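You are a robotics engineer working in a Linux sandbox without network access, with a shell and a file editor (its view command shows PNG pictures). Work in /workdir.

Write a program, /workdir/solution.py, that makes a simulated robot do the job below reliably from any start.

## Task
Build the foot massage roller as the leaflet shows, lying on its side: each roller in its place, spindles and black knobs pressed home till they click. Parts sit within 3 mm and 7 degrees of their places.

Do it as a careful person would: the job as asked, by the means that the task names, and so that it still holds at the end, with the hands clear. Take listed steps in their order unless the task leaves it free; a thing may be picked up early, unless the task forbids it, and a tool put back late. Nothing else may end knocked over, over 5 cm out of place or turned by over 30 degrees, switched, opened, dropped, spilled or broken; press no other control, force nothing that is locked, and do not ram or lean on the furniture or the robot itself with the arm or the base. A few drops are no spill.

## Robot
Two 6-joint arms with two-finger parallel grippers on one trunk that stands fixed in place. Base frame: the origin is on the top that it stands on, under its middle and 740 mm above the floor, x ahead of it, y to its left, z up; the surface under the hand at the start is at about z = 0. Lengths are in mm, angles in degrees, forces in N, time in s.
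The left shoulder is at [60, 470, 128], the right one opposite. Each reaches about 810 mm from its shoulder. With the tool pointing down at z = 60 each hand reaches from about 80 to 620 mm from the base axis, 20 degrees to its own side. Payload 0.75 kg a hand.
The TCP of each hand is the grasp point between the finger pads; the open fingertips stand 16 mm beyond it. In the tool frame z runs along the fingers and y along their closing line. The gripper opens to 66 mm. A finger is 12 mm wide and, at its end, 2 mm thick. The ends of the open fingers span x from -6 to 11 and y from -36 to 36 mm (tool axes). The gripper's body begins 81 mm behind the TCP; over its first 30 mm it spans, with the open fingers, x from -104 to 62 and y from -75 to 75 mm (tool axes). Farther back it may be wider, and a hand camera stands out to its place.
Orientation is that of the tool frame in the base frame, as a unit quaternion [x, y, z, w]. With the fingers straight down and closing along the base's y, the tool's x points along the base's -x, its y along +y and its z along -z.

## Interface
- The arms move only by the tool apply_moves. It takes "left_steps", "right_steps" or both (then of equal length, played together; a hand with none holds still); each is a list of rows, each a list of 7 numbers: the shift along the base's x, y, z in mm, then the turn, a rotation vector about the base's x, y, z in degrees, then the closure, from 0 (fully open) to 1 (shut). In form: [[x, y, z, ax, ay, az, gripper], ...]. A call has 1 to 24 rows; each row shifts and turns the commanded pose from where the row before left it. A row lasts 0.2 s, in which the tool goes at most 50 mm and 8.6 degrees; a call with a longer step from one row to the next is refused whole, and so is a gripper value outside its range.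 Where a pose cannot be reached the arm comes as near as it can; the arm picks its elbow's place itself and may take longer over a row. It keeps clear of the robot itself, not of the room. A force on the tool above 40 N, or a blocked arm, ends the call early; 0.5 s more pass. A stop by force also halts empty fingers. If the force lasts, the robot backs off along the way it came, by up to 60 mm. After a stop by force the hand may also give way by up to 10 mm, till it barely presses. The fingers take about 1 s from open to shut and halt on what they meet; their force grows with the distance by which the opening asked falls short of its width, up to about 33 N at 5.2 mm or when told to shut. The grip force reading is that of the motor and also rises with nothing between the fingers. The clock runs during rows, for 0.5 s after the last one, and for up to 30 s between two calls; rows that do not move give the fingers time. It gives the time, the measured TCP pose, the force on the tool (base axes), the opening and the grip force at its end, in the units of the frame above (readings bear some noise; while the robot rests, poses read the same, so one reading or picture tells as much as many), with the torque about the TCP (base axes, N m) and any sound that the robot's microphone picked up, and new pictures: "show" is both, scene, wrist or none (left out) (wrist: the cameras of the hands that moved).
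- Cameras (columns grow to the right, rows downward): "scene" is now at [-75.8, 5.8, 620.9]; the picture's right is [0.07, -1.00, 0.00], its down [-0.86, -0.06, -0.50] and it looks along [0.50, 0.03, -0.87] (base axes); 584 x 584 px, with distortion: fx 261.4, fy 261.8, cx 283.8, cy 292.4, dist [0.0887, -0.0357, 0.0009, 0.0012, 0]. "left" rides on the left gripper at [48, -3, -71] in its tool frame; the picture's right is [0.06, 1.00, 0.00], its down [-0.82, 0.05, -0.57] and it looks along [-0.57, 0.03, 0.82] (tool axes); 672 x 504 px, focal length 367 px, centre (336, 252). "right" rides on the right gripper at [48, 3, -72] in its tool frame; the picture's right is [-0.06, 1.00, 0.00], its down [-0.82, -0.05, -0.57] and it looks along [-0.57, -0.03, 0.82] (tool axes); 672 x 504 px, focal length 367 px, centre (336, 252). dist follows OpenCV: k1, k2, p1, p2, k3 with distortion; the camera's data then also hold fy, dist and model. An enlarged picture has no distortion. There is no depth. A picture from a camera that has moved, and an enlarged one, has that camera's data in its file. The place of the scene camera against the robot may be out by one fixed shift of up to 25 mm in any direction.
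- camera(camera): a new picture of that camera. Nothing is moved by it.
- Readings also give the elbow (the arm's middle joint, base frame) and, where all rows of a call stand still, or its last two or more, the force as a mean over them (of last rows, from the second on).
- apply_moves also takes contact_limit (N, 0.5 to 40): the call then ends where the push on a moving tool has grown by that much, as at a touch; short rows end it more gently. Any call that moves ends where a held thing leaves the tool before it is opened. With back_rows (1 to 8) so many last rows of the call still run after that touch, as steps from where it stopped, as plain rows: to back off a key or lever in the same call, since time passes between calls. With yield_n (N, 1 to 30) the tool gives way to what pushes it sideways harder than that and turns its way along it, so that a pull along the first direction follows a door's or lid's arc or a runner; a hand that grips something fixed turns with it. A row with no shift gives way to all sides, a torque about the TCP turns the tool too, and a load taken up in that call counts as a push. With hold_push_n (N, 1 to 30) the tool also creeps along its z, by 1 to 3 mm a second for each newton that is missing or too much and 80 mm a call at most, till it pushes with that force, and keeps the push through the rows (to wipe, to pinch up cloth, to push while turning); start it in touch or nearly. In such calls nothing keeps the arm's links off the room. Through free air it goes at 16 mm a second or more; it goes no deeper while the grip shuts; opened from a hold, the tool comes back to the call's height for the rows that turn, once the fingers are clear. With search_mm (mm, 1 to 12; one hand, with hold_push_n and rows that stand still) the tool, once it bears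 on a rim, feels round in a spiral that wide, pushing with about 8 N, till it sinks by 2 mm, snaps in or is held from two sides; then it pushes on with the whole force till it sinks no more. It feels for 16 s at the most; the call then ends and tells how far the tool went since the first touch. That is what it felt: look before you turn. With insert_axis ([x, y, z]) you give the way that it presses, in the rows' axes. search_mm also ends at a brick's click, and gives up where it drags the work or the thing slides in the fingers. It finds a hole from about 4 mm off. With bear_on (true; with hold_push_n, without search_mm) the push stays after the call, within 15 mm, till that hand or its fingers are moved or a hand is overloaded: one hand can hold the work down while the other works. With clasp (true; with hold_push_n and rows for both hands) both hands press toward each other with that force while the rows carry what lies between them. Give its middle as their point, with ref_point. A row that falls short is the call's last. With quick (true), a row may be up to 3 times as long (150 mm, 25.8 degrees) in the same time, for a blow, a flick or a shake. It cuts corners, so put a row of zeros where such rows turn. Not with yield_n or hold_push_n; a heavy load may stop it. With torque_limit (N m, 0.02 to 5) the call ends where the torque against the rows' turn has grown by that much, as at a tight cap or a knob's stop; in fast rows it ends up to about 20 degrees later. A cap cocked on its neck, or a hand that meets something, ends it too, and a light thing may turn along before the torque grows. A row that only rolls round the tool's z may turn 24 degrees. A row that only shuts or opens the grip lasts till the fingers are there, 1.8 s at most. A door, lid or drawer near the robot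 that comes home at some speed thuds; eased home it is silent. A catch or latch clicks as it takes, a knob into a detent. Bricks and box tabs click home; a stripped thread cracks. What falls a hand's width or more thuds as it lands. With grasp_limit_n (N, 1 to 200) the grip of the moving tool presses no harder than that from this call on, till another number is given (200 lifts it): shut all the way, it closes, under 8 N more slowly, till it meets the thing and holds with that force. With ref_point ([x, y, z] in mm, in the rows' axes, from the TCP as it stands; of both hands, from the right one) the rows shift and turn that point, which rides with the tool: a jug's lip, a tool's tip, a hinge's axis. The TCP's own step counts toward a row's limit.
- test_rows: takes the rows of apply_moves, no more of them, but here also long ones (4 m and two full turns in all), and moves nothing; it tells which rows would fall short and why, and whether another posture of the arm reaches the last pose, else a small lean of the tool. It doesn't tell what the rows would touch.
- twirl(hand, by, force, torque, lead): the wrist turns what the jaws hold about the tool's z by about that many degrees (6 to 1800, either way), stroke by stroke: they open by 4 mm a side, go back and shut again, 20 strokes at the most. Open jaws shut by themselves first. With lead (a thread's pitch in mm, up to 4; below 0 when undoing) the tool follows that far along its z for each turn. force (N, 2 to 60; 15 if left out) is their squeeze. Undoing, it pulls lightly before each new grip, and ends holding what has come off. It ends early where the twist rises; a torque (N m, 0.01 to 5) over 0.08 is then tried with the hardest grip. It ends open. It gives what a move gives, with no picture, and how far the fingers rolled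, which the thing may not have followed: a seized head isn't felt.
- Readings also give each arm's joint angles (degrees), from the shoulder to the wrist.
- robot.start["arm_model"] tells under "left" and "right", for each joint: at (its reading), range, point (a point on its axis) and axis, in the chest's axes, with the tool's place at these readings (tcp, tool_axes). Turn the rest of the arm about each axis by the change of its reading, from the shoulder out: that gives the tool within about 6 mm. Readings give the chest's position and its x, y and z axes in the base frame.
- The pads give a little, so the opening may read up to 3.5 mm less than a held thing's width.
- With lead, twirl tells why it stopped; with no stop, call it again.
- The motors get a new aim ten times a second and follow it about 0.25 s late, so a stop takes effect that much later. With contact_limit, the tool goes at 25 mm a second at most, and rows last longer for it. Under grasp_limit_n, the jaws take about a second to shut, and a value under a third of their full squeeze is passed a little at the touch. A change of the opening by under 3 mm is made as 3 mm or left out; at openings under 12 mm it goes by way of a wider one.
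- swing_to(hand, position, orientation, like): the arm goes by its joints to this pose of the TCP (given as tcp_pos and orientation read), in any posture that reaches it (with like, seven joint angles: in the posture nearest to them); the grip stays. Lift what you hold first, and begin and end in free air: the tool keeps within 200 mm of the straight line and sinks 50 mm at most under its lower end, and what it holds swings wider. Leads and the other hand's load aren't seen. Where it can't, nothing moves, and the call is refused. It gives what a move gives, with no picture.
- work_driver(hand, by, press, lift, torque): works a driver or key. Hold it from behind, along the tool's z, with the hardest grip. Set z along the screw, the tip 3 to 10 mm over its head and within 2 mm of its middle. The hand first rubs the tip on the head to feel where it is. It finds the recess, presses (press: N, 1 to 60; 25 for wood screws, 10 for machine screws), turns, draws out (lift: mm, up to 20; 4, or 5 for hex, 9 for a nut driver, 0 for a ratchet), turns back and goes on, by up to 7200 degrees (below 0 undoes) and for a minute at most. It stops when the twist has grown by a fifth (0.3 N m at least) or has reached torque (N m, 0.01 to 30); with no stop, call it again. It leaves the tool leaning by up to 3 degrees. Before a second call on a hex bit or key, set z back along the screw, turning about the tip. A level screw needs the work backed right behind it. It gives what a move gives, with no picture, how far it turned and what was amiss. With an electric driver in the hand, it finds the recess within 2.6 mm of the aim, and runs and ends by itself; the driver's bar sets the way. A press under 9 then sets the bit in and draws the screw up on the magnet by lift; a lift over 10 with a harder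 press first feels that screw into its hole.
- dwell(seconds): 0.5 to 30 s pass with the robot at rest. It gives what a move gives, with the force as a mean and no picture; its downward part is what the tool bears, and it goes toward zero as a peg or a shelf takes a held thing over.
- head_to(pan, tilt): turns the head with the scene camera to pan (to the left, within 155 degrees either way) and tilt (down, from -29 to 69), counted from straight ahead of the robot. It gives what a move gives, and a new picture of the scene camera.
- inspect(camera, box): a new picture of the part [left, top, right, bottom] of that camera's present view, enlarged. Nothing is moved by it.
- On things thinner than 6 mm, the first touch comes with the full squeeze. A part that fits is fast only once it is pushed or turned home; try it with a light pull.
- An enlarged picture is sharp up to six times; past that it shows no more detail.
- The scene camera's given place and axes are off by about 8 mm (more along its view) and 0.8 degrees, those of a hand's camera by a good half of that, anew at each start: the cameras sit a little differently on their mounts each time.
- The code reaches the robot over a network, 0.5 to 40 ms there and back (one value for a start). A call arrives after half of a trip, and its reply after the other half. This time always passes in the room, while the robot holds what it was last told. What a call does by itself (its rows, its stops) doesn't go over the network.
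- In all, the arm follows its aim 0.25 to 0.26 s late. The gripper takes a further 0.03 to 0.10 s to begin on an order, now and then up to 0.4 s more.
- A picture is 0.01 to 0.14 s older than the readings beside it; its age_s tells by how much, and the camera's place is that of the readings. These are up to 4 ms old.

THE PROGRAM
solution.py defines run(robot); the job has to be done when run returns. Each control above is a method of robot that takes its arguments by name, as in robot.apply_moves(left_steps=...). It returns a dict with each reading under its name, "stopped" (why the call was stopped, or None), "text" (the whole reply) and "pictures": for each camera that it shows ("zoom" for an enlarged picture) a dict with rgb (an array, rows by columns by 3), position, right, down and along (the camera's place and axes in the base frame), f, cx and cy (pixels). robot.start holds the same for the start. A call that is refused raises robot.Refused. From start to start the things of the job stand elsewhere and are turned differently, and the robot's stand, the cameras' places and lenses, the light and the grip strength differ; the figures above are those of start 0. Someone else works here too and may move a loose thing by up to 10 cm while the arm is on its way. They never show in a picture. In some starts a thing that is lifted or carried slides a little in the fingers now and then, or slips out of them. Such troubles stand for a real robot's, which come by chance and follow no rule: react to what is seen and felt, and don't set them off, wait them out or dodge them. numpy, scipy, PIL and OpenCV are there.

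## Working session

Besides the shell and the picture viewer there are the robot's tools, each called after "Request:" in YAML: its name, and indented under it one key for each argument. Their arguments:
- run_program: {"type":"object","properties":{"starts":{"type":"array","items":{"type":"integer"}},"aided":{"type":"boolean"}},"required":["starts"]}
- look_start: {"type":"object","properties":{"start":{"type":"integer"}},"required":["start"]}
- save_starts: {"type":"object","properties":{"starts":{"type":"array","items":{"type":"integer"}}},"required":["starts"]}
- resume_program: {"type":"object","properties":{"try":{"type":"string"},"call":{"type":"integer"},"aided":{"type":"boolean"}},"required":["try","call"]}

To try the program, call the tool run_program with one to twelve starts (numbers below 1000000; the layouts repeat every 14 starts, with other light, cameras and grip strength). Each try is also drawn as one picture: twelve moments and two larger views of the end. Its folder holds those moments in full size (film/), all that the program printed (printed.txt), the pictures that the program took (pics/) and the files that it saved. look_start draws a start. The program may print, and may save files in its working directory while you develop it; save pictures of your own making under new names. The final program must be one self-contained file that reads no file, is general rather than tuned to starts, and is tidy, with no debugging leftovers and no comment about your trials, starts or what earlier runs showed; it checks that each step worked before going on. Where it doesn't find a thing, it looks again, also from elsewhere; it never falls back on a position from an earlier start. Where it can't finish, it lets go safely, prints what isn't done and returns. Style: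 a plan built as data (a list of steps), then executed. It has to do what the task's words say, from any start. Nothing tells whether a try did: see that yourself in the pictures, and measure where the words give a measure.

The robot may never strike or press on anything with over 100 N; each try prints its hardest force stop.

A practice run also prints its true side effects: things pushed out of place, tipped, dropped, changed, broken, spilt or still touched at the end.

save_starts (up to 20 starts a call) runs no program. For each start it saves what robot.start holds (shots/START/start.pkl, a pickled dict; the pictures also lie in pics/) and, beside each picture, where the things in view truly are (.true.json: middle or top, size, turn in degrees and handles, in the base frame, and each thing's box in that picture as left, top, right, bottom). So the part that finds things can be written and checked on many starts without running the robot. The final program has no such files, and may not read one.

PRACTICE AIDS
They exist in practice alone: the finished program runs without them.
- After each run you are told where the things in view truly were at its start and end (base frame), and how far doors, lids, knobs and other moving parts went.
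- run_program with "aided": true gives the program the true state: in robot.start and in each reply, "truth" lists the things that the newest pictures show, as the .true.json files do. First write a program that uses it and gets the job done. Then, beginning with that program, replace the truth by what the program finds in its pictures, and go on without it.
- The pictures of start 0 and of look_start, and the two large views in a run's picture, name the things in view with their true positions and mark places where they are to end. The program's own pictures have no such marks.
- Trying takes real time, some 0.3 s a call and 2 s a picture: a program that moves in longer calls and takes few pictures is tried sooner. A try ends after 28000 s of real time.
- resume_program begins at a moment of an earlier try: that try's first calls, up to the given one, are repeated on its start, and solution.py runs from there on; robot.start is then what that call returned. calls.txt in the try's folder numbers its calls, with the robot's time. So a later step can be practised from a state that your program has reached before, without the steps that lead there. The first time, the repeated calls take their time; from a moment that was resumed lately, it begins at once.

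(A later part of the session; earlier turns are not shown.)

```bash
cd /workdir/dev; wc -l src/*.py; cat build.py; cat src/00_head.py src/10_shapes.py
```

```text
  101 src/00_head.py
  196 src/10_shapes.py
  253 src/20_views.py
  245 src/30_arm.py
  197 src/40_survey.py
   80 src/50_routes.py
  125 src/60_calibration.py
  199 src/70_planning.py
  174 src/80_handling.py
  250 src/90_job.py
 1820 total
import glob,sys
src=''.join(open(f).read() for f in sorted(glob.glob('/workdir/dev/src/*.py'))).rstrip('\n')+'\n'
open('/workdir/dev/sol.py','w').write(src)
if len(sys.argv)>1:
    extra=''.join(open(f).read() for f in sys.argv[1:] if f!='final')
    open('/workdir/solution.py','w').write(src+extra)
print(src.count('\n'),'lines')
"""Builds the foot massage roller on its dark cheek, in the order of the leaflet.

Lengths are in mm. Poses are 4 x 4 matrices in the base frame. A twist is a shift
(mm) followed by a rotation vector (rad).
"""
import functools
import itertools
from collections import Counter, namedtuple

import cv2
import numpy as np
from scipy.spatial.transform import Rotation

DEG = np.pi / 180


class Setback(Exception):
    """An attempt at a step went wrong; the step may be tried again."""


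class Gone(Setback):
    """A part is not where it was seen."""

    def __init__(self, thing):
        super().__init__(f"the {thing.kind} is no longer where it was")


# ---------------------------------------------------------------- geometry

def shift(x=0.0, y=0.0, z=0.0):
    pose = np.eye(4)
    pose[:3, 3] = x, y, z
    return pose


def turn(axis, degrees):
    i, j = {"x": (1, 2), "y": (2, 0), "z": (0, 1)}[axis]
    pose = np.eye(4)
    pose[i, i] = pose[j, j] = np.cos(degrees * DEG)
    pose[j, i] = np.sin(degrees * DEG)
    pose[i, j] = -pose[j, i]
    return pose


def frame(rotation, position):
    pose = shift(*position)
    pose[:3, :3] = rotation
    return pose


def inverse(pose):
    return frame(pose[:3, :3].T, -pose[:3, 3] @ pose[:3, :3])


def carry(pose, points):
    return np.asarray(points, float) @ pose[:3, :3].T + pose[:3, 3]


def screw(twist, pivot=np.zeros(3)):
    """The motion that turns about the pivot and shifts it."""
    rotation = Rotation.from_rotvec(twist[3:]).as_matrix()
    return frame(rotation, pivot + twist[:3] - rotation @ pivot)


def twist_between(start, goal):
    rotation = Rotation.from_matrix(goal[:3, :3] @ start[:3, :3].T)
    return np.r_[goal[:3, 3] - start[:3, 3], rotation.as_rotvec()]


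def about(twists, old, new):
    """Twists (columns) about one pivot, told about another."""
    return np.vstack([twists[:3] + np.cross(twists[3:].T, new - old).T, twists[3:]])


def sigmas(shifts, degrees):
    """A twist's worth of tolerances or uncertainties."""
    return np.r_[np.ones(3) * shifts, np.ones(3) * degrees * DEG]


def unit(vectors):
    return vectors / np.maximum(np.linalg.norm(vectors, axis=-1, keepdims=True), 1e-9)


def span(low, high, step):
    return np.linspace(low, high, max(2, int(np.ceil(abs(high - low) / step)) + 1))


def grid(*axes):
    return np.stack(np.meshgrid(*axes, indexing="ij"), -1).reshape(-1, len(axes))


def ring(radius, z, step):
    """Points round a level circle, and their outward directions; a bore has a radius below zero."""
    angles = span(0, 2 * np.pi, step / max(abs(radius), step))[:-1]
    outward = np.c_[np.cos(angles), np.sin(angles), 0 * angles]
    return outward * radius + [0, 0, z], outward


def ramp(value, low, high):
    return np.clip((value - low) / (high - low), 0, 1)


# ---------------------------------------------------------------- shapes of the parts

class Shape:
    """A solid of one colour, standing on z = 0.

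    skin holds points all over it, marks the middles of its bores, and creases the
    points, outward directions and upward senses of its sharp level edges.
    """

    def __init__(self, colour, skin, creases, marks):
        self.colour, self.skin, self.marks = colour, skin, np.array(marks, float).reshape(-1, 3)
        self.low, self.high = skin.min(0), skin.max(0)
        self.height = self.high[2]
        self.middle = np.array([0, 0, self.height / 2])
        self.crease_points, self.crease_outward = map(np.vstack, zip(*creases))

    def edges(self, eye):
        """Points on the edges that an eye may see, with their normals across the view."""
        along = np.cross([0, 0, 1], self.crease_outward)
        normals = unit(np.cross(along, self.crease_points - eye))
        upper = np.where(self.crease_points[:, 2:] > self.height / 2, 1, -1)
        away = self.crease_outward + upper * [0, 0, 1]
        return self.crease_points, normals * np.sign((normals * away).sum(1, keepdims=True))


class Turned(Shape):
    """A solid of revolution: profile lists (z, radius), rims its sharp edges; bumps may stand out from it."""

    def __init__(self, colour, profile, rims, bore=0.0, bumps=0.0):
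        profile = np.array(profile, float)
        self.z, self.radius = profile.T
        self.bore, self.bumps, height = bore, bumps, self.z[-1]
        creases = [ring(radius, z, 0.7) for z, radius in rims]
        circles = [(self.radius_at(z) + bumps, z) for z in span(0, height, 1.5)]
        circles += [(r, height) for r in span(0, self.radius[-1], 1.5)]
        circles += [(r, 0) for r in span(0, self.radius[0], 1.5)]
        skin = np.vstack([ring(r, z, 1.5)[0] for r, z in circles])
        super().__init__(colour, skin, creases, [0, 0, height])
        lengths = np.r_[0, np.cumsum(np.linalg.norm(np.diff(profile, axis=0), axis=1))]
        steps = span(0, lengths[-1], lengths[-1] / 500)
        self.wall = np.c_[np.interp(steps, lengths, self.z), np.interp(steps, lengths, self.radius)]
        slopes = cv2.GaussianBlur(np.gradient(self.wall, axis=0), (1, 0), 0, sigmaY=7, borderType=cv2.BORDER_REPLICATE)
        self.wall_normals = unit(slopes[:, ::-1] * [-1, 1])

    def radius_at(self, z):
        return np.interp(z, self.z, self.radius, left=-1, right=-1)

    def contains(self, points):
        radius = np.hypot(points[..., 0], points[..., 1])
        return (radius >= self.bore) & (radius < self.radius_at(points[..., 2]))

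    def edges(self, eye):
        """The sharp edges, and the lines along which the view grazes the wall."""
        (z, radius), (up, out) = self.wall.T, self.wall_normals.T
        cosine = (radius * out + (z - eye[2]) * up) / (np.hypot(*eye[:2]) * out + 1e-9)
        grazed = np.flatnonzero((abs(cosine) < 1) & (self.bumps == 0))
        angles = np.arctan2(eye[1], eye[0]) + np.outer([1, -1], np.arccos(cosine[grazed])).ravel()
        outward, both = np.c_[np.cos(angles), np.sin(angles)], np.tile(grazed, 2)
        points, normals = super().edges(eye)
        return (np.vstack([points, np.c_[outward * radius[both, None], z[both]]]),
                np.vstack([normals, np.c_[outward * out[both, None], up[both]]]))


class Roller(Turned):
    def __init__(self, colour, height, radius, bumps=0.0):
        rims = [(0, radius(0)), (height, radius(height)), (1, -5.6), (height - 1, -5.6)]
        super().__init__(colour, [(z, radius(z)) for z in span(0, height, 0.5)], rims, 5.6, bumps)


class Board(Shape):
    """A flat board with an anticlockwise outline and round holes."""

    def __init__(self, colour, outline, height, holes=(), mouth=0.0):
        outline = np.array(outline, float)
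        self.corner = outline.min(0) - 1
        self.plan = np.zeros(((outline.max(0) - self.corner) * 4 + 5).astype(int)[::-1], np.uint8)
        cv2.fillPoly(self.plan, [np.round((outline - self.corner) * 4).astype(np.int32)], 1)
        creases, sides = [], []
        for a, b in zip(outline, np.roll(outline, -1, 0)):
            line = a + (b - a) * span(0, 1, 1.5 / np.linalg.norm(b - a))[:-1, None]
            outward = np.tile(unit(np.array([b[1] - a[1], a[0] - b[0], 0])), (len(line), 1))
            sides += [np.c_[line, np.full(len(line), z)] for z in span(0, height, 3)]
            creases += [(np.c_[line, np.full(len(line), z)][1::3], outward[1::3]) for z in (0, height)]
        for x, y in holes:
            points, outward = ring(-mouth, height, 0.7)
            creases.append((points + [x, y, 0], outward))
        self.height = height
        faces = grid(*(span(low, high, 1.5) for low, high in zip(outline.min(0), outline.max(0))), [0, height])
        skin = np.vstack(sides + [faces[self.contains(faces)]])
        super().__init__(colour, skin, creases, [(x, y, height) for x, y in holes])

    def contains(self, points):
        cells = np.round((points[..., :2] - self.corner) * 4).astype(int)
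        cells = np.clip(cells, 0, np.array(self.plan.shape[::-1]) - 1)
        return (self.plan[cells[..., 1], cells[..., 0]] > 0) & (points[..., 2] >= 0) & (points[..., 2] <= self.height)


HOLES = [(-75, 0), (-25, 5), (25, 5), (75, 0)]
CHEEK = [(-100, -19), (-98, -31), (-72, -31), (-60, -19), (60, -19), (72, -31), (98, -31), (100, -19)]
CHEEK += [(100 * np.cos(a), 14 + 10 * np.sin(a)) for a in span(0, np.pi, 0.2)]
RACK_SLOTS = [shift(x, 0, 6) for x in (-66, -22, 22, 66)]
SHAPES = {
    "dark cheek": Board("dark", CHEEK, 16, HOLES, 5.4),
    "pale cheek": Board("pale", CHEEK, 14, HOLES, 5.7),
    "rack": Board("brown", [(-90, -26.5), (90, -26.5), (90, 26.5), (-90, 26.5)], 40),
    "spindle": Turned("pale", [(0, 3.5), (1.5, 5), (142.5, 5), (144, 3.5)], [(0, 3.5), (144, 3.5)]),
    "ball roller": Roller("dark", 36, lambda z: np.sqrt(18.4 ** 2 - 0.672 * (z - 18) ** 2)),
    "ribbed roller": Roller("pale", 36, lambda z: 14.3 + 2.7 * abs(np.sin(np.pi * z / 18))),
    "studded roller": Roller("red", 36, lambda z: 14.2, bumps=2.8),
    "spool roller": Roller("green", 54, lambda z: 13 + 4 * (z / 27 - 1) ** 2),
    "knob": Turned("black", [(0, 12)] + [(10 + 9 * np.sin(a) ** 0.9, 12 * np.cos(a) ** 0.9) for a in span(0, 1.5, 0.1)],
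                   [(0, 12), (0, -5.5), (10, 12)]),
}


class Thing:
    """A part, or several that are joined, somewhere in the room."""

    def __init__(self, kind, pose, pieces=None):
        self.kind, self.pose, self.shape = kind, pose, SHAPES[kind]
        self.pieces = pieces or [(self.shape, np.eye(4))]

    def at(self, pose):
        return Thing(self.kind, pose, self.pieces)

    @property
    def middle(self):
        return carry(self.pose, self.shape.middle)

    @property
    def upright(self):
        return self.pose[2, 2] > 0.9

    @property
    def solids(self):
        return [(shape, self.pose @ place) for shape, place in self.pieces]

    @property
    def skin(self):
        return np.vstack([carry(pose, shape.skin) for shape, pose in self.solids])

    def clashes_with(self, other):
        core = carry(self.pose, self.shape.skin[::9] * 0.8 + self.shape.middle * 0.2)
        return any(shape.contains(carry(inverse(pose), core)).mean() > 0.3 for shape, pose in other.solids)


def one_of(things, kind):
    return next((thing for thing in things if thing.kind == kind), None)


def rays_blocked(eye, points, solids, beyond=-1.0):
    """Which rays from the eye meet one of the solids before they are that far past their point."""
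    blocked = np.zeros(len(points), bool)
    for shape, pose in solids:
        origin = carry(inverse(pose), eye)
        rays = carry(inverse(pose), points) - origin
        length = np.linalg.norm(rays, axis=1)
        rays = rays / length[:, None] + 1e-9
        a, b = (shape.low - origin) / rays, (shape.high - origin) / rays
        enter = np.maximum(np.minimum(a, b).max(1), 0)
        leave = np.minimum(np.maximum(a, b).min(1), length + beyond)
        near = np.flatnonzero((enter < leave) & ~blocked)
        steps = np.linspace(enter[near], leave[near], 26)[1:-1]
        blocked[near] = shape.contains(origin + rays[near] * steps[..., None]).any(0)
    return blocked


# ---------------------------------------------------------------- shape of the hand
# The hand's frame has the tool's axes and lies between the very ends of the fingers.

FINGERTIP = shift(3.2, 0, 16)
FINGER_SECTIONS = np.array([  # z, x from, x to, y from, y to (y counted from the pad)
    [-88, -24, 17, 6.5, 27], [-66, -32, 25, 6, 27], [-46, -24, 15, 4, 24],
    [-16, -11.7, 8.3, 1.4, 9], [0, -5.3, 5.3, 0, 2]])
HAND_BLOCKS = [  # rail, its top plate, camera, second camera mount, motor, wrist
    ((-25, 18), (-77, 77), (-117, -89)), ((-41, 28), (-52, 52), (-125, -114)),
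    ((18, 58), (-13, 13), (-118, -89)), ((-122, -40), (-25, 25), (-154, -110)),
    ((-45, 25), (-25, 25), (-160, -116)), ((-38, 32), (-35, 35), (-245, -160))]


def finger_section(z, gap):
    x0, x1, y0, y1 = (np.interp(z, FINGER_SECTIONS[:, 0], FINGER_SECTIONS[:, i]) for i in range(1, 5))
    return (x0, x1), (y0 + gap / 2, y1 + gap / 2), (z, z)


def block_skin(block, step):
    points = grid(*(span(low, high, step) for low, high in block))
    return np.unique(points[np.isclose(points[:, :, None], np.array(block)).any((1, 2))], axis=0)


@functools.lru_cache(64)
def hand_skin(gap):
    finger = np.vstack([block_skin(finger_section(z, gap), 7) for z in span(-88, 0, 6)])
    return np.vstack([finger, finger * [1, -1, 1]] + [block_skin(block, 9) for block in HAND_BLOCKS])
```

```bash
cd /workdir/dev; cat src/20_views.py src/30_arm.py
```

```text
# ---------------------------------------------------------------- pictures

MAT_COLOUR = np.array([95, 125, 155], np.float32)


def given_pose(picture):
    axes = np.c_[picture["right"], picture["down"], picture["along"]]
    return frame(Rotation.from_matrix(axes).as_matrix(), picture["position"])


def colour_masks(image):
    """How well each pixel fits each of the colours on the table, from 0 to 1."""
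    red, green, blue = cv2.split(np.log((image + 6) / (MAT_COLOUR + 6)))
    unlike_mat = np.hypot(red - green, green - blue)
    hue = np.arctan2(green - blue, red - green) / DEG
    light = image.mean(2) / MAT_COLOUR.mean()

    def hues(low, high):
        return ramp(hue, low - 2, low + 2) * (1 - ramp(hue, high - 2, high + 2))

    greyish = hues(5, 80) * (1 - ramp(unlike_mat, 0.42, 0.5))
    masks = {
        "mat": (1 - ramp(unlike_mat, 0.1, 0.18)) * ramp(light, 0.15, 0.25),
        "red": hues(-5, 28) * ramp(unlike_mat, 0.15, 0.35),
        "dark": hues(27, 48) * ramp(unlike_mat, 0.22, 0.4) * (1 - ramp(light, 1.0, 1.3)),
        "pale": hues(48, 80) * ramp(unlike_mat, 0.25, 0.42) * ramp(light, 0.12, 0.25),
        "brown": hues(38, 65) * ramp(unlike_mat, 0.22, 0.4),
        "green": hues(80, 170) * ramp(unlike_mat, 0.1, 0.2),
        "black": greyish * ramp(unlike_mat, 0.08, 0.18) * (1 - ramp(light, 0.65, 0.9)),
        "white": greyish * ramp(unlike_mat, 0.2, 0.28) * ramp(light, 0.95, 1.15)}
    return {name: mask.astype(np.float32) for name, mask in masks.items()}


def sample(image, pixels, outside=0, method=cv2.INTER_LINEAR):
    if not pixels.size:
        return np.zeros(pixels.shape[:-1] + image.shape[2:])
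    table = np.clip(pixels, -9, 9999).astype(np.float32).reshape(len(pixels), -1, 2)
    return cv2.remap(image, table, None, method, borderValue=outside).reshape(pixels.shape[:-1] + image.shape[2:])


def paint_hull(mask, pixels, value, margin=0):
    hull = cv2.convexHull(np.round(np.clip(pixels, -9999, 9999)).astype(np.int32))
    cv2.fillConvexPoly(mask, hull, value)
    cv2.polylines(mask, [hull], True, value, 2 * margin + 1)


def balanced(rgb):
    """The picture with its exposure and colour cast set right by the table's mat."""
    image = rgb.astype(np.float32)
    pixels = cv2.blur(image, (4, 4))[::4, ::4].reshape(-1, 3)
    bluish = pixels[(pixels[:, 2] > 1.1 * pixels[:, 0] + 3) & (pixels[:, 2] > pixels[:, 1]) & (pixels[:, 1] > 45)]
    return image * (MAT_COLOUR / np.median(bluish, 0) if len(bluish) > 100 else 1)


class Lens:
    """A camera without distortion at some pose; hidden marks the pixels that tell nothing."""

    def __init__(self, picture, pose):
        self.pose, self.focal = pose, picture["f"]
        self.centre = np.array([picture["cx"], picture["cy"]]) - 0.5
        self.hidden = np.zeros(picture["rgb"].shape[:2], np.uint8)

    @property
    def eye(self):
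        return self.pose[:3, 3]

    def project(self, points):
        local = (points - self.eye) @ self.pose[:3, :3]
        return local[..., :2] / np.maximum(local[..., 2:], 1e-3) * self.focal + self.centre

    def pixel_rates(self, points, pivot=np.zeros(3)):
        """How the pixels of the points answer a twist about the pivot."""
        local = (points - self.eye) @ self.pose[:3, :3]
        across = self.pose[:3, :2].T - (local[:, :2] / local[:, 2:])[..., None] * self.pose[:3, 2]
        rates = across * (self.focal / local[:, 2])[:, None, None]
        return np.concatenate([rates, np.cross((points - pivot)[:, None], rates)], 2)

    def at_height(self, pixels, z):
        rays = np.c_[(pixels - self.centre) / self.focal, np.ones(len(pixels))] @ self.pose[:3, :3].T
        return self.eye + rays * (self.eye[2] - z) / np.maximum(-rays[:, 2:], 0.05)

    def pixels_per_mm(self, point):
        return self.focal / max((point - self.eye) @ self.pose[:3, 2], 20)

    def shows(self, points):
        return sample(self.hidden, self.project(points), 1, cv2.INTER_NEAREST) == 0

    def hide_fingers(self, hand, gap):
        levels = [-66, -46, -16, 0]
        for side, pair in itertools.product((1, -1), zip(levels, levels[1:])):
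            corners = np.vstack([grid(*finger_section(z, gap)) for z in pair]) * [1, side, 1]
            paint_hull(self.hidden, self.project(carry(hand, corners)), 1, 4)


class View(Lens):
    """A picture, sorted into colours."""

    def __init__(self, picture, pose):
        super().__init__(picture, pose)
        self.image = cv2.GaussianBlur(balanced(picture["rgb"]), (0, 0), 0.7)
        self.masks = colour_masks(cv2.GaussianBlur(self.image, (0, 0), 0.8))
        self.blurred = {}

    def mask(self, colour, blur):
        """The colour's mask, blurred, and undecided where the picture tells nothing."""
        if (colour, blur) not in self.blurred:
            mask = np.where(self.hidden, np.float32(0.3), self.masks[colour])
            self.blurred[colour, blur] = cv2.GaussianBlur(mask, (0, 0), blur)
        return self.blurred[colour, blur]

    def near_edges(self, blur):
        """One on the picture's edges, fading to zero beside them."""
        if blur not in self.blurred:
            edges = cv2.Canny(np.uint8(np.log(self.image / 40 + 1).clip(0, 2.1) * 120), 10, 24, L2gradient=True)
            distance = cv2.distanceTransform(np.uint8(edges == 0), cv2.DIST_L2, 3)
            self.blurred[blur] = np.where(self.hidden, np.float32(0.4), np.exp(-0.5 * (distance / (1.5 * blur)) ** 2))
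        return self.blurred[blur]


# ---------------------------------------------------------------- fitting a thing to a picture

Outline = namedtuple("Outline", "points normals colours rim")


class Fit(namedtuple("Fit", "thing edges colour share")):
    """A thing as a picture shows it: how well its edges and colours fit, and what share of it is in sight."""

    @property
    def merit(self):
        return (self.edges + self.colour) / 2 * ramp(self.share, 0.08, 0.2)


def outline_of(thing, view, others, most=450):
    """The thing's edges that nothing stands in front of; rim marks those where its colour ends."""
    solids, parts = thing.solids, []
    for shape, pose in solids:
        points, normals = shape.edges(carry(inverse(pose), view.eye))
        parts.append((carry(pose, points), normals @ pose[:3, :3].T, np.full(len(points), shape.colour)))
    points, normals, colours = map(np.concatenate, zip(*parts))
    cells = np.c_[view.project(points) / max(1.2 * view.pixels_per_mm(thing.middle), 2), points @ view.pose[:3, 2] / 12]
    some = np.unique(np.floor(cells) @ [1e8, 1e4, 1], return_index=True)[1]
    some = np.random.default_rng(0).permutation(some)[:2 * most]
    points, normals, colours = points[some], normals[some], colours[some]
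    solids = solids + [solid for other in others for solid in other.solids]
    some = ~rays_blocked(view.eye, points + 0.3 * normals, solids, -1.5)
    points, normals, colours = points[some], normals[some], colours[some]
    rim = np.ones(len(points), bool)
    for colour in set(colours):
        own = colours == colour
        alike = [solid for solid in solids if solid[0].colour == colour]
        rim[own] = ~rays_blocked(view.eye, points[own] + 2 * normals[own], alike, 300)
    return Outline(points, normals, colours, rim)


def swept(view, points, twists, pivot):
    """The pixels of the points after each of the twists."""
    rotations = Rotation.from_rotvec(twists[:, 3:]).as_matrix().transpose(0, 2, 1)
    return view.project((points - pivot) @ rotations + pivot + twists[:, None, :3])


def colour_scores(view, outline, twists, pivot, blur):
    """For each twist of an outline: is there its colour inside it, and none outside?"""
    reach = max(2 * blur / view.pixels_per_mm(pivot), 1.2)
    chosen = np.flatnonzero(outline.rim)[:120]
    scores = np.zeros(len(twists))
    for colour in set(outline.colours[chosen]):
        own = chosen[outline.colours[chosen] == colour]
        for offset, weight in ((-min(reach, 4), 1), (reach, -0.6)):
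            pixels = swept(view, outline.points[own] + offset * outline.normals[own], twists, pivot)
            scores += weight * sample(view.mask(colour, blur), pixels, 0.3).sum(1)
    return scores / max(len(chosen), 1)


def search(view, thing, spread, others, tries=300, seed=0):
    """Finds the thing roughly, by colours and edges. The columns of spread are twists of one standard deviation."""
    random = np.random.default_rng(seed)
    outline, pivot = outline_of(thing, view, others, 200), thing.middle
    if not outline.rim.any():
        return thing
    rates = view.pixel_rates(outline.points[:40], pivot) @ spread
    best, scatter = np.zeros(spread.shape[1]), np.eye(spread.shape[1])
    for _ in range(12):
        width = np.sqrt(np.median(((rates @ scatter) ** 2).sum((1, 2))))
        if width < 1.5:
            break
        samples = np.vstack([best, best + random.standard_normal((tries, len(best))) @ scatter.T])
        twists, blur = samples @ spread.T, 2 ** int(np.clip(np.log2(width / 3), 0, 3))
        scores = colour_scores(view, outline, twists, pivot, blur) - 0.004 * (samples ** 2).sum(1)
        scores += 0.7 * sample(view.near_edges(blur), swept(view, outline.points[:120], twists, pivot), 0.4).mean(1)
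        leaders = samples[np.argsort(-scores)[:20]]
        best = leaders[0]
        scatter = np.linalg.cholesky(0.6 * np.cov(leaders.T) + 0.1 * scatter @ scatter.T)
    return thing.at(screw(spread @ best, pivot) @ thing.pose)


def nearest_edges(view, outline, reach):
    """Looks across the outline for edges: their distance in pixels, their strength, and the normals."""
    pixels = view.project(outline.points)
    normals = unit(view.project(outline.points + 0.1 * outline.normals) - pixels)
    steps = np.arange(-2 * reach - 3, 2 * reach + 4) / 2
    lines = pixels[:, None] + steps[:, None] * normals[:, None]
    along = normals[:, None, ::-1] * [1, -1]
    profile = sum(sample(view.image, lines + k * along) for k in (-1.5, 0, 1.5)) / 3
    slope = np.linalg.norm(profile[:, 2:] - profile[:, :-2], axis=2)
    level = np.linalg.norm(profile[:, 1:-1], axis=2) + 40
    peak = (slope[:, 1:-1] >= slope[:, :-2]) & (slope[:, 1:-1] > slope[:, 2:])
    contrast = slope[:, 1:-1] / level[:, 1:-1] * peak
    index = np.argmax(np.sqrt(contrast) * np.exp(-0.5 * (steps[2:-2] / reach) ** 2), 1)
    rows = np.arange(len(pixels))
    before, top, after = (slope[rows, index + k] for k in range(3))
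    distance = steps[index + 2] + np.clip(0.25 * (after - before) / (2 * top - before - after + 1e-6), -0.5, 0.5)
    return distance, ramp(contrast[rows, index], 0.008, 0.035), normals


def fit_edges(view, thing, expected, spread, others):
    """Draws the thing's outline onto the picture's edges, held loosely to the expected pose."""
    pivot = expected.middle
    state = np.linalg.lstsq(spread, twist_between(expected.pose @ shift(*thing.shape.middle),
                                                  thing.pose @ shift(*thing.shape.middle)), rcond=None)[0]
    fine = max(0.7, 0.25 * view.pixels_per_mm(pivot))
    for reach, renew in ((5, True), (4, False), (3, True), (3, False), (2, False), (2, False)):
        moved = expected.at(screw(spread @ state, pivot) @ expected.pose)
        if renew:
            whole, start = outline_of(moved, view, others), moved.pose
        motion = moved.pose @ inverse(start)
        outline = whole._replace(points=carry(motion, whole.points))
        shown = view.shows(outline.points)
        outline = Outline(*(field[shown] for field in outline))
        if shown.sum() < 15:
            return Fit(expected, 0.0, 0.0, 0.0)
        distance, strength, normals = nearest_edges(view, outline, int(round(reach * max(fine, 1))))
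        rates = np.einsum("ni,nij->nj", normals, view.pixel_rates(outline.points, moved.middle)) @ spread
        step = np.zeros(len(state))
        for scale in np.array([2, 1, 0.5, 0.5]) * reach * fine / 2:
            weights = strength / (1 + ((distance - rates @ step) / scale) ** 2) ** 2 / (2 * fine) ** 2
            information = rates.T @ (rates * weights[:, None]) + np.eye(len(state))
            step = np.linalg.solve(information, rates.T @ (weights * distance) - state)
        state = state + step
    edges = np.mean(strength * np.exp(-0.5 * ((distance - rates @ step) / (1.3 * fine)) ** 2))
    colour = colour_scores(view, outline, np.zeros((1, 6)), moved.middle, 1)[0]
    return Fit(expected.at(screw(spread @ state, pivot) @ expected.pose), edges, colour, shown.mean())


def track(view, thing, spread, others=(), searches=1):
    """The best fit of a thing that is about where it is expected."""
    guesses = (search(view, thing, spread, others, 300 * searches, seed) for seed in range(searches))
    return max((fit_edges(view, guess, thing, spread, others) for guess in guesses), key=lambda fit: fit.merit)


def on_table(mm, degrees):
    return np.diag(sigmas([mm, mm, 0.3], [0.15, 0.15, degrees]))


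# ---------------------------------------------------------------- the arms

UPPER_ARM, FOREARM, WRIST_TO_TCP = np.array([59.55, 0, 300]), 300.0, 199.8
FULL_GAP = 66.0
JOINT_FRICTION = np.array([0.37, 0.62, 0.43, 0.14, 0.15, 0.28]) * DEG  # how far a joint trails its aim
JOINT_SCATTER = np.array([0.10, 0.14, 0.16, 0.11, 0.08, 0.18]) * DEG
JOINT_STIFFNESS = np.array([4, 5, 5, 1, 1, 1]) * 1000 / DEG  # N mm / rad
LAG_TRUST = np.array([0.5, 0.55, 0.6, 0.35, 0.35, 0.45])
JOINT_SETS = [list(joints) for n in range(1, 7) for joints in itertools.combinations(range(6), n)]
# What the readings may be off by: joint zeros, joints giving under weight, the camera's mount, the arm's foot.
ARM_ERRORS = np.r_[np.array([1.5, 1.5, 1.5, 3, 2, 3]) * DEG, np.full(6, 0.25 * DEG), sigmas(5, 0.5), [1.5] * 3]


class Linkage:
    """The geometry of one arm, and the errors of its readings as far as they are known."""

    def __init__(self, side, start):
        self.side, self.inward = side, -1 if side == "left" else 1
        self.shoulder = np.array([60, -470 * self.inward, start["chest position"][2]])
        self.berth = shift(300, -450 * self.inward, 245) @ pointing(5 * self.inward)
        self.errors = np.zeros(len(ARM_ERRORS))
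        self.picture = start["pictures"][side]
        self.mount = inverse(self.chain(self.angles_read(start))[0]) @ given_pose(self.picture)

    def chain(self, angles):
        """The pose of the TCP as the motors reckon it, and a point on each joint's axis, and the axes."""
        pose, points, axes = np.eye(4), [], []
        links = (self.shoulder, (0, 0, 0), UPPER_ARM, (0, 0, FOREARM), (0, 0, 0), (0, 0, 0))
        for link, axis, angle in zip(links, "zyyzyz", angles):
            pose = pose @ shift(*link) @ turn(axis, angle / DEG)
            points.append(pose[:3, 3])
            axes.append(pose[:3, "xyz".index(axis)])
        return pose @ shift(z=WRIST_TO_TCP), np.array(points), np.array(axes)

    def rates(self, angles, pivot):
        """The twist about the pivot that each joint makes."""
        _, points, axes = self.chain(angles)
        return np.c_[np.cross(axes, pivot - points), axes].T

    def angles_read(self, reply):
        """The joint angles, made finer by the other readings."""
        signs = [self.inward, 1, 1, self.inward, 1, self.inward]
        angles = np.delete(reply[f"{self.side}_joint angles"], 2) * signs * DEG
        tcp, points, _ = self.chain(angles)
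        read = frame(Rotation.from_quat(reply[f"{self.side}_orientation"]).as_matrix(), reply[f"{self.side}_tcp_pos"])
        rates = np.vstack([np.eye(6), self.rates(angles, tcp[:3, 3]), self.rates(angles, points[2])[:3] * (np.arange(6) < 2)])
        misses = np.r_[np.zeros(6), twist_between(tcp, read), reply[f"{self.side}_elbow"] - points[2]]
        noise = np.r_[np.full(6, 0.03 * DEG), sigmas(0.06, 0.04), [0.1] * 3]
        return angles + np.linalg.lstsq(rates / noise[:, None], misses / noise, rcond=None)[0]

    def weight_torques(self, angles):
        tcp, points, axes = self.chain(angles)
        masses = ((0.8, (points[1] + points[2]) / 2, 1), (0.75, (points[2] + points[3]) / 2, 2),
                  (0.75, points[3] + 75 * tcp[:3, 2], 5))
        return sum((axes[:, 1] * (place - points)[:, 0] - axes[:, 0] * (place - points)[:, 1])
                   * (np.arange(6) <= last) * mass * 0.00981 for mass, place, last in masses)

    def bend(self, angles):
        return self.errors[:6] + self.errors[6:12] * self.weight_torques(angles)

    def hand_at(self, angles):
        return shift(*self.errors[18:]) @ self.chain(angles + self.bend(angles))[0] @ FINGERTIP

    @property
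    def camera_on_hand(self):
        return inverse(FINGERTIP) @ self.mount @ screw(self.errors[12:18])

    def camera_rates(self, angles):
        """The twist of the camera, about the origin, that each of the errors makes."""
        joints = self.rates(angles + self.bend(angles), -self.errors[18:])
        camera = self.hand_at(angles) @ self.camera_on_hand
        axes = camera[:3, :3]
        mount = np.block([[axes, np.cross(camera[:3, 3], axes.T).T], [0 * axes, axes]])
        return np.c_[joints, joints * self.weight_torques(angles), mount, np.eye(6, 3)]

    def solve(self, hands):
        """Joint readings for one or many poses of the hand, without the give under weight."""
        tcp = hands @ inverse(FINGERTIP)
        x, y, z = np.moveaxis(tcp[..., :3, 3] - WRIST_TO_TCP * tcp[..., :3, 2] - self.shoulder - self.errors[18:], -1, 0)
        upper, crook = np.linalg.norm(UPPER_ARM), np.arctan2(UPPER_ARM[0], UPPER_ARM[2])
        elbow = np.arccos(np.clip((x * x + y * y + z * z - upper ** 2 - FOREARM ** 2) / (2 * upper * FOREARM), -1, 1))
        lean = np.arctan2(np.hypot(x, y), z) - np.arctan2(FOREARM * np.sin(elbow), upper + FOREARM * np.cos(elbow))
        swing, pitch = np.arctan2(y, x), lean + elbow
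        along = np.stack([np.sin(pitch) * np.cos(swing), np.sin(pitch) * np.sin(swing), np.cos(pitch)], -1)
        side = np.stack([-np.sin(swing), np.cos(swing), 0 * swing], -1)
        rest = np.stack([np.cross(side, along), side, along], -2) @ tcp[..., :3, :3]
        return np.stack([swing, lean - crook, elbow + crook, np.arctan2(rest[..., 1, 2], rest[..., 0, 2]),
                         np.arccos(np.clip(rest[..., 2, 2], -1, 1)),
                         np.arctan2(rest[..., 2, 1], -rest[..., 2, 0])], -1) - self.errors[:6]

    def angles_for(self, hand):
        angles = self.solve(hand)
        return angles - self.errors[6:12] * self.weight_torques(angles)

    def leeway(self, hands):
        """How many degrees the joints have to spare in these poses."""
        swing, lean, elbow, roll, flex, spin = np.moveaxis(self.solve(hands), -1, 0) / DEG
        return np.min([75.3 - swing * self.inward, swing * self.inward + 55, 62 - lean, lean + 90, (elbow - 36) / 4,
                       160 - elbow, 160 - abs(roll), flex - 20, 121 - flex, 168 - abs(spin)], 0)

    def strain(self, hands, slack=0.0):
        """How awkward the poses are for the arm; infinite where they are out of its reach."""
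        swing, _, elbow, roll, flex, spin = np.moveaxis(self.solve(hands), -1, 0) / DEG
        strain = sum(np.maximum(excess, 0) ** 2 for excess in (
            (swing * self.inward - 70) / 5, (70 - elbow) / 16, (elbow - 135) / 15, (abs(roll) - 30) / 70,
            (55 - flex) / 20, (flex - 110) / 10, (abs(spin) - 60) / 90))
        return np.where(self.leeway(hands) + slack > 0, strain, np.inf)

    def forearm_skin(self, hand):
        _, points, axes = self.chain(self.solve(hand) + self.errors[:6])
        line = np.linspace(points[2], points[3], 20)
        return np.vstack([line + axes[2] * aside - [0, 0, 35] for aside in (-30, -15, 0, 15, 30)])


class Arm(Linkage):
    """Moves one arm. Its joints are soft, so it keeps count of how far each trails its aim."""

    def __init__(self, robot, side):
        super().__init__(side, robot.start)
        self.robot, self.lag, self.closure, self.clicks = robot, np.zeros(6), 0.0, 0
        self.load = None  # the thing in the fingers, in the hand's frame
        self.take_readings(robot.start)

    def take_readings(self, reply):
        self.angles = self.angles_read(reply)
        self.gap = reply[f"{self.side}_finger_gap"]
        self.push = reply[f"{self.side}_ft_force"][2]
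        self.clicks += "snap" in str(reply.get("heard"))

    @property
    def hand(self):
        return self.hand_at(self.angles)

    @property
    def aim(self):
        return self.angles + self.lag

    def send(self, aims, **limits):
        """Leads the joints' aims through these angles; a stop on the way is a setback."""
        rows, last = [], self.aim
        for aim in aims:
            size = twist_between(self.chain(last)[0], self.chain(aim)[0]) / sigmas(40, 7)
            pieces = int(max(np.linalg.norm(size[:3]), np.linalg.norm(size[3:]))) + 1
            poses = [self.chain(angles)[0] for angles in np.linspace(last, aim, pieces + 1)]
            rows += [twist_between(a, b) / sigmas(1, 1) for a, b in zip(poses, poses[1:])]
            last = aim
        rows = [[*map(float, row), self.closure] for row in rows + [np.zeros(6)]]
        before = expected = self.angles
        for aim in aims:
            expected = np.clip(expected, aim - JOINT_FRICTION, aim + JOINT_FRICTION)
        for first in range(0, len(rows), 24):
            reply = self.robot.apply_moves(**{f"{self.side}_steps": rows[first:first + 24]}, **limits)
            self.take_readings(reply)
            if reply["stopped"]:
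                self.lag = np.zeros(6)
                raise Setback(f"the {self.side} arm was stopped: {reply['stopped']}")
        trust = 0.8 if abs(self.angles - before).max() > 3 * DEG else LAG_TRUST
        self.lag = last - self.angles + trust * (self.angles - expected)

    def follow(self, hands, **limits):
        path = [self.angles] + [self.angles_for(hand) for hand in hands]
        aims, lag = [], self.lag
        for a, b in zip(path, path[1:]):
            lag = np.where(abs(b - a) > 0.1 * DEG, np.sign(b - a) * JOINT_FRICTION, lag)
            aims.append(b + lag)
        self.send(aims, **limits)

    def line(self, goal, step=20, **limits):
        start = self.hand
        way = twist_between(start, goal)
        count = int(max(np.linalg.norm(way[:3]) / step, np.linalg.norm(way[3:]) / (5 * DEG))) + 1
        hands = np.array([screw(way * (k + 1) / count, start[:3, 3]) @ start for k in range(count)])
        if self.leeway(goal) < min(-2.5, self.leeway(start)):
            raise Setback("that is out of the arm's reach")
        self.follow(hands, **limits)

    def miss(self, goal, point=(0, 0, 0)):
        return twist_between(self.hand @ shift(*point), goal @ shift(*point))

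    def nudge(self, goal, point, tolerance):
        """One small step toward the goal. Each joint that moves adds scatter, so it moves only those worth it."""
        miss = self.miss(goal, point) / tolerance
        rates = self.rates(self.angles + self.errors[:6], carry(self.hand, point)) / tolerance[:, None]

        def outcome(joints):
            used = rates[:, joints]
            turns = np.linalg.solve(used.T @ used + np.eye(len(joints)) / (3 * DEG) ** 2, used.T @ miss)
            reverses = np.sign(turns) * self.lag[joints] < 0.3 * JOINT_FRICTION[joints]
            scatter = used * JOINT_SCATTER[joints] * np.where(reverses, 1.2, 1)
            return ((used @ turns - miss) ** 2).sum() + (scatter ** 2).sum(), joints, turns

        _, joints, turns = min(map(outcome, JOINT_SETS), key=lambda result: result[0])
        aim = self.angles + np.clip(self.lag, -0.6 * JOINT_FRICTION, 0.6 * JOINT_FRICTION)
        aim[joints] = self.angles[joints] + turns + np.sign(turns) * JOINT_FRICTION[joints]
        self.send([aim])

    def settle(self, goal, tolerance, point=(0, 0, 0), tries=14):
        """Brings a point of the hand within tolerance of where the goal puts it."""
        for attempt in range(tries):
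            if np.all(abs(self.miss(goal, point)) < tolerance * (1 + attempt / tries)):
                return
            self.nudge(goal, point, tolerance)

    def relax(self):
        """Stops pushing on whatever the hand touches."""
        if np.any(abs(self.lag) > 1.2 * JOINT_FRICTION):
            self.send([self.angles + np.clip(self.lag, -0.8 * JOINT_FRICTION, 0.8 * JOINT_FRICTION)])

    def bear_down(self, point, step=4, most=28):
        """Pushes straight down with a point of the hand, by steps of so many newtons, till something clicks."""
        turns = -step * self.rates(self.angles + self.errors[:6], carry(self.hand, point))[2] / JOINT_STIFFNESS
        first, lag, clicks, start = self.aim, self.lag, self.clicks, self.hand
        aim = first
        while self.clicks == clicks and np.all(abs(aim - first) <= abs(turns) * (most / step - 0.5)):
            aim = aim + turns
            self.send([aim])
            self.lag = aim - self.angles
            if np.linalg.norm(self.miss(start, point)) > 9:
                break
        self.send(np.linspace(aim, first, 5)[1:])
        self.lag = lag
        if self.clicks == clicks:
            raise Setback("no click was heard")

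    def grip(self, gap):
        self.closure = float(np.clip(1 - gap / FULL_GAP, 0, 1))
        self.send([self.aim])

    def lens(self):
        lens = Lens(self.picture, self.hand @ self.camera_on_hand)
        lens.hide_fingers(self.hand, self.gap)
        return lens

    def look(self):
        lens = self.lens()
        view = View(self.robot.camera(camera=self.side)["pictures"][self.side], lens.pose)
        view.hidden = lens.hidden
        return view


def pointing(heading, tilt=0.0):
    """A hand that points down, its camera looking along the heading, and tilted that way."""
    return turn("z", heading) @ turn("y", 180 - tilt)
```

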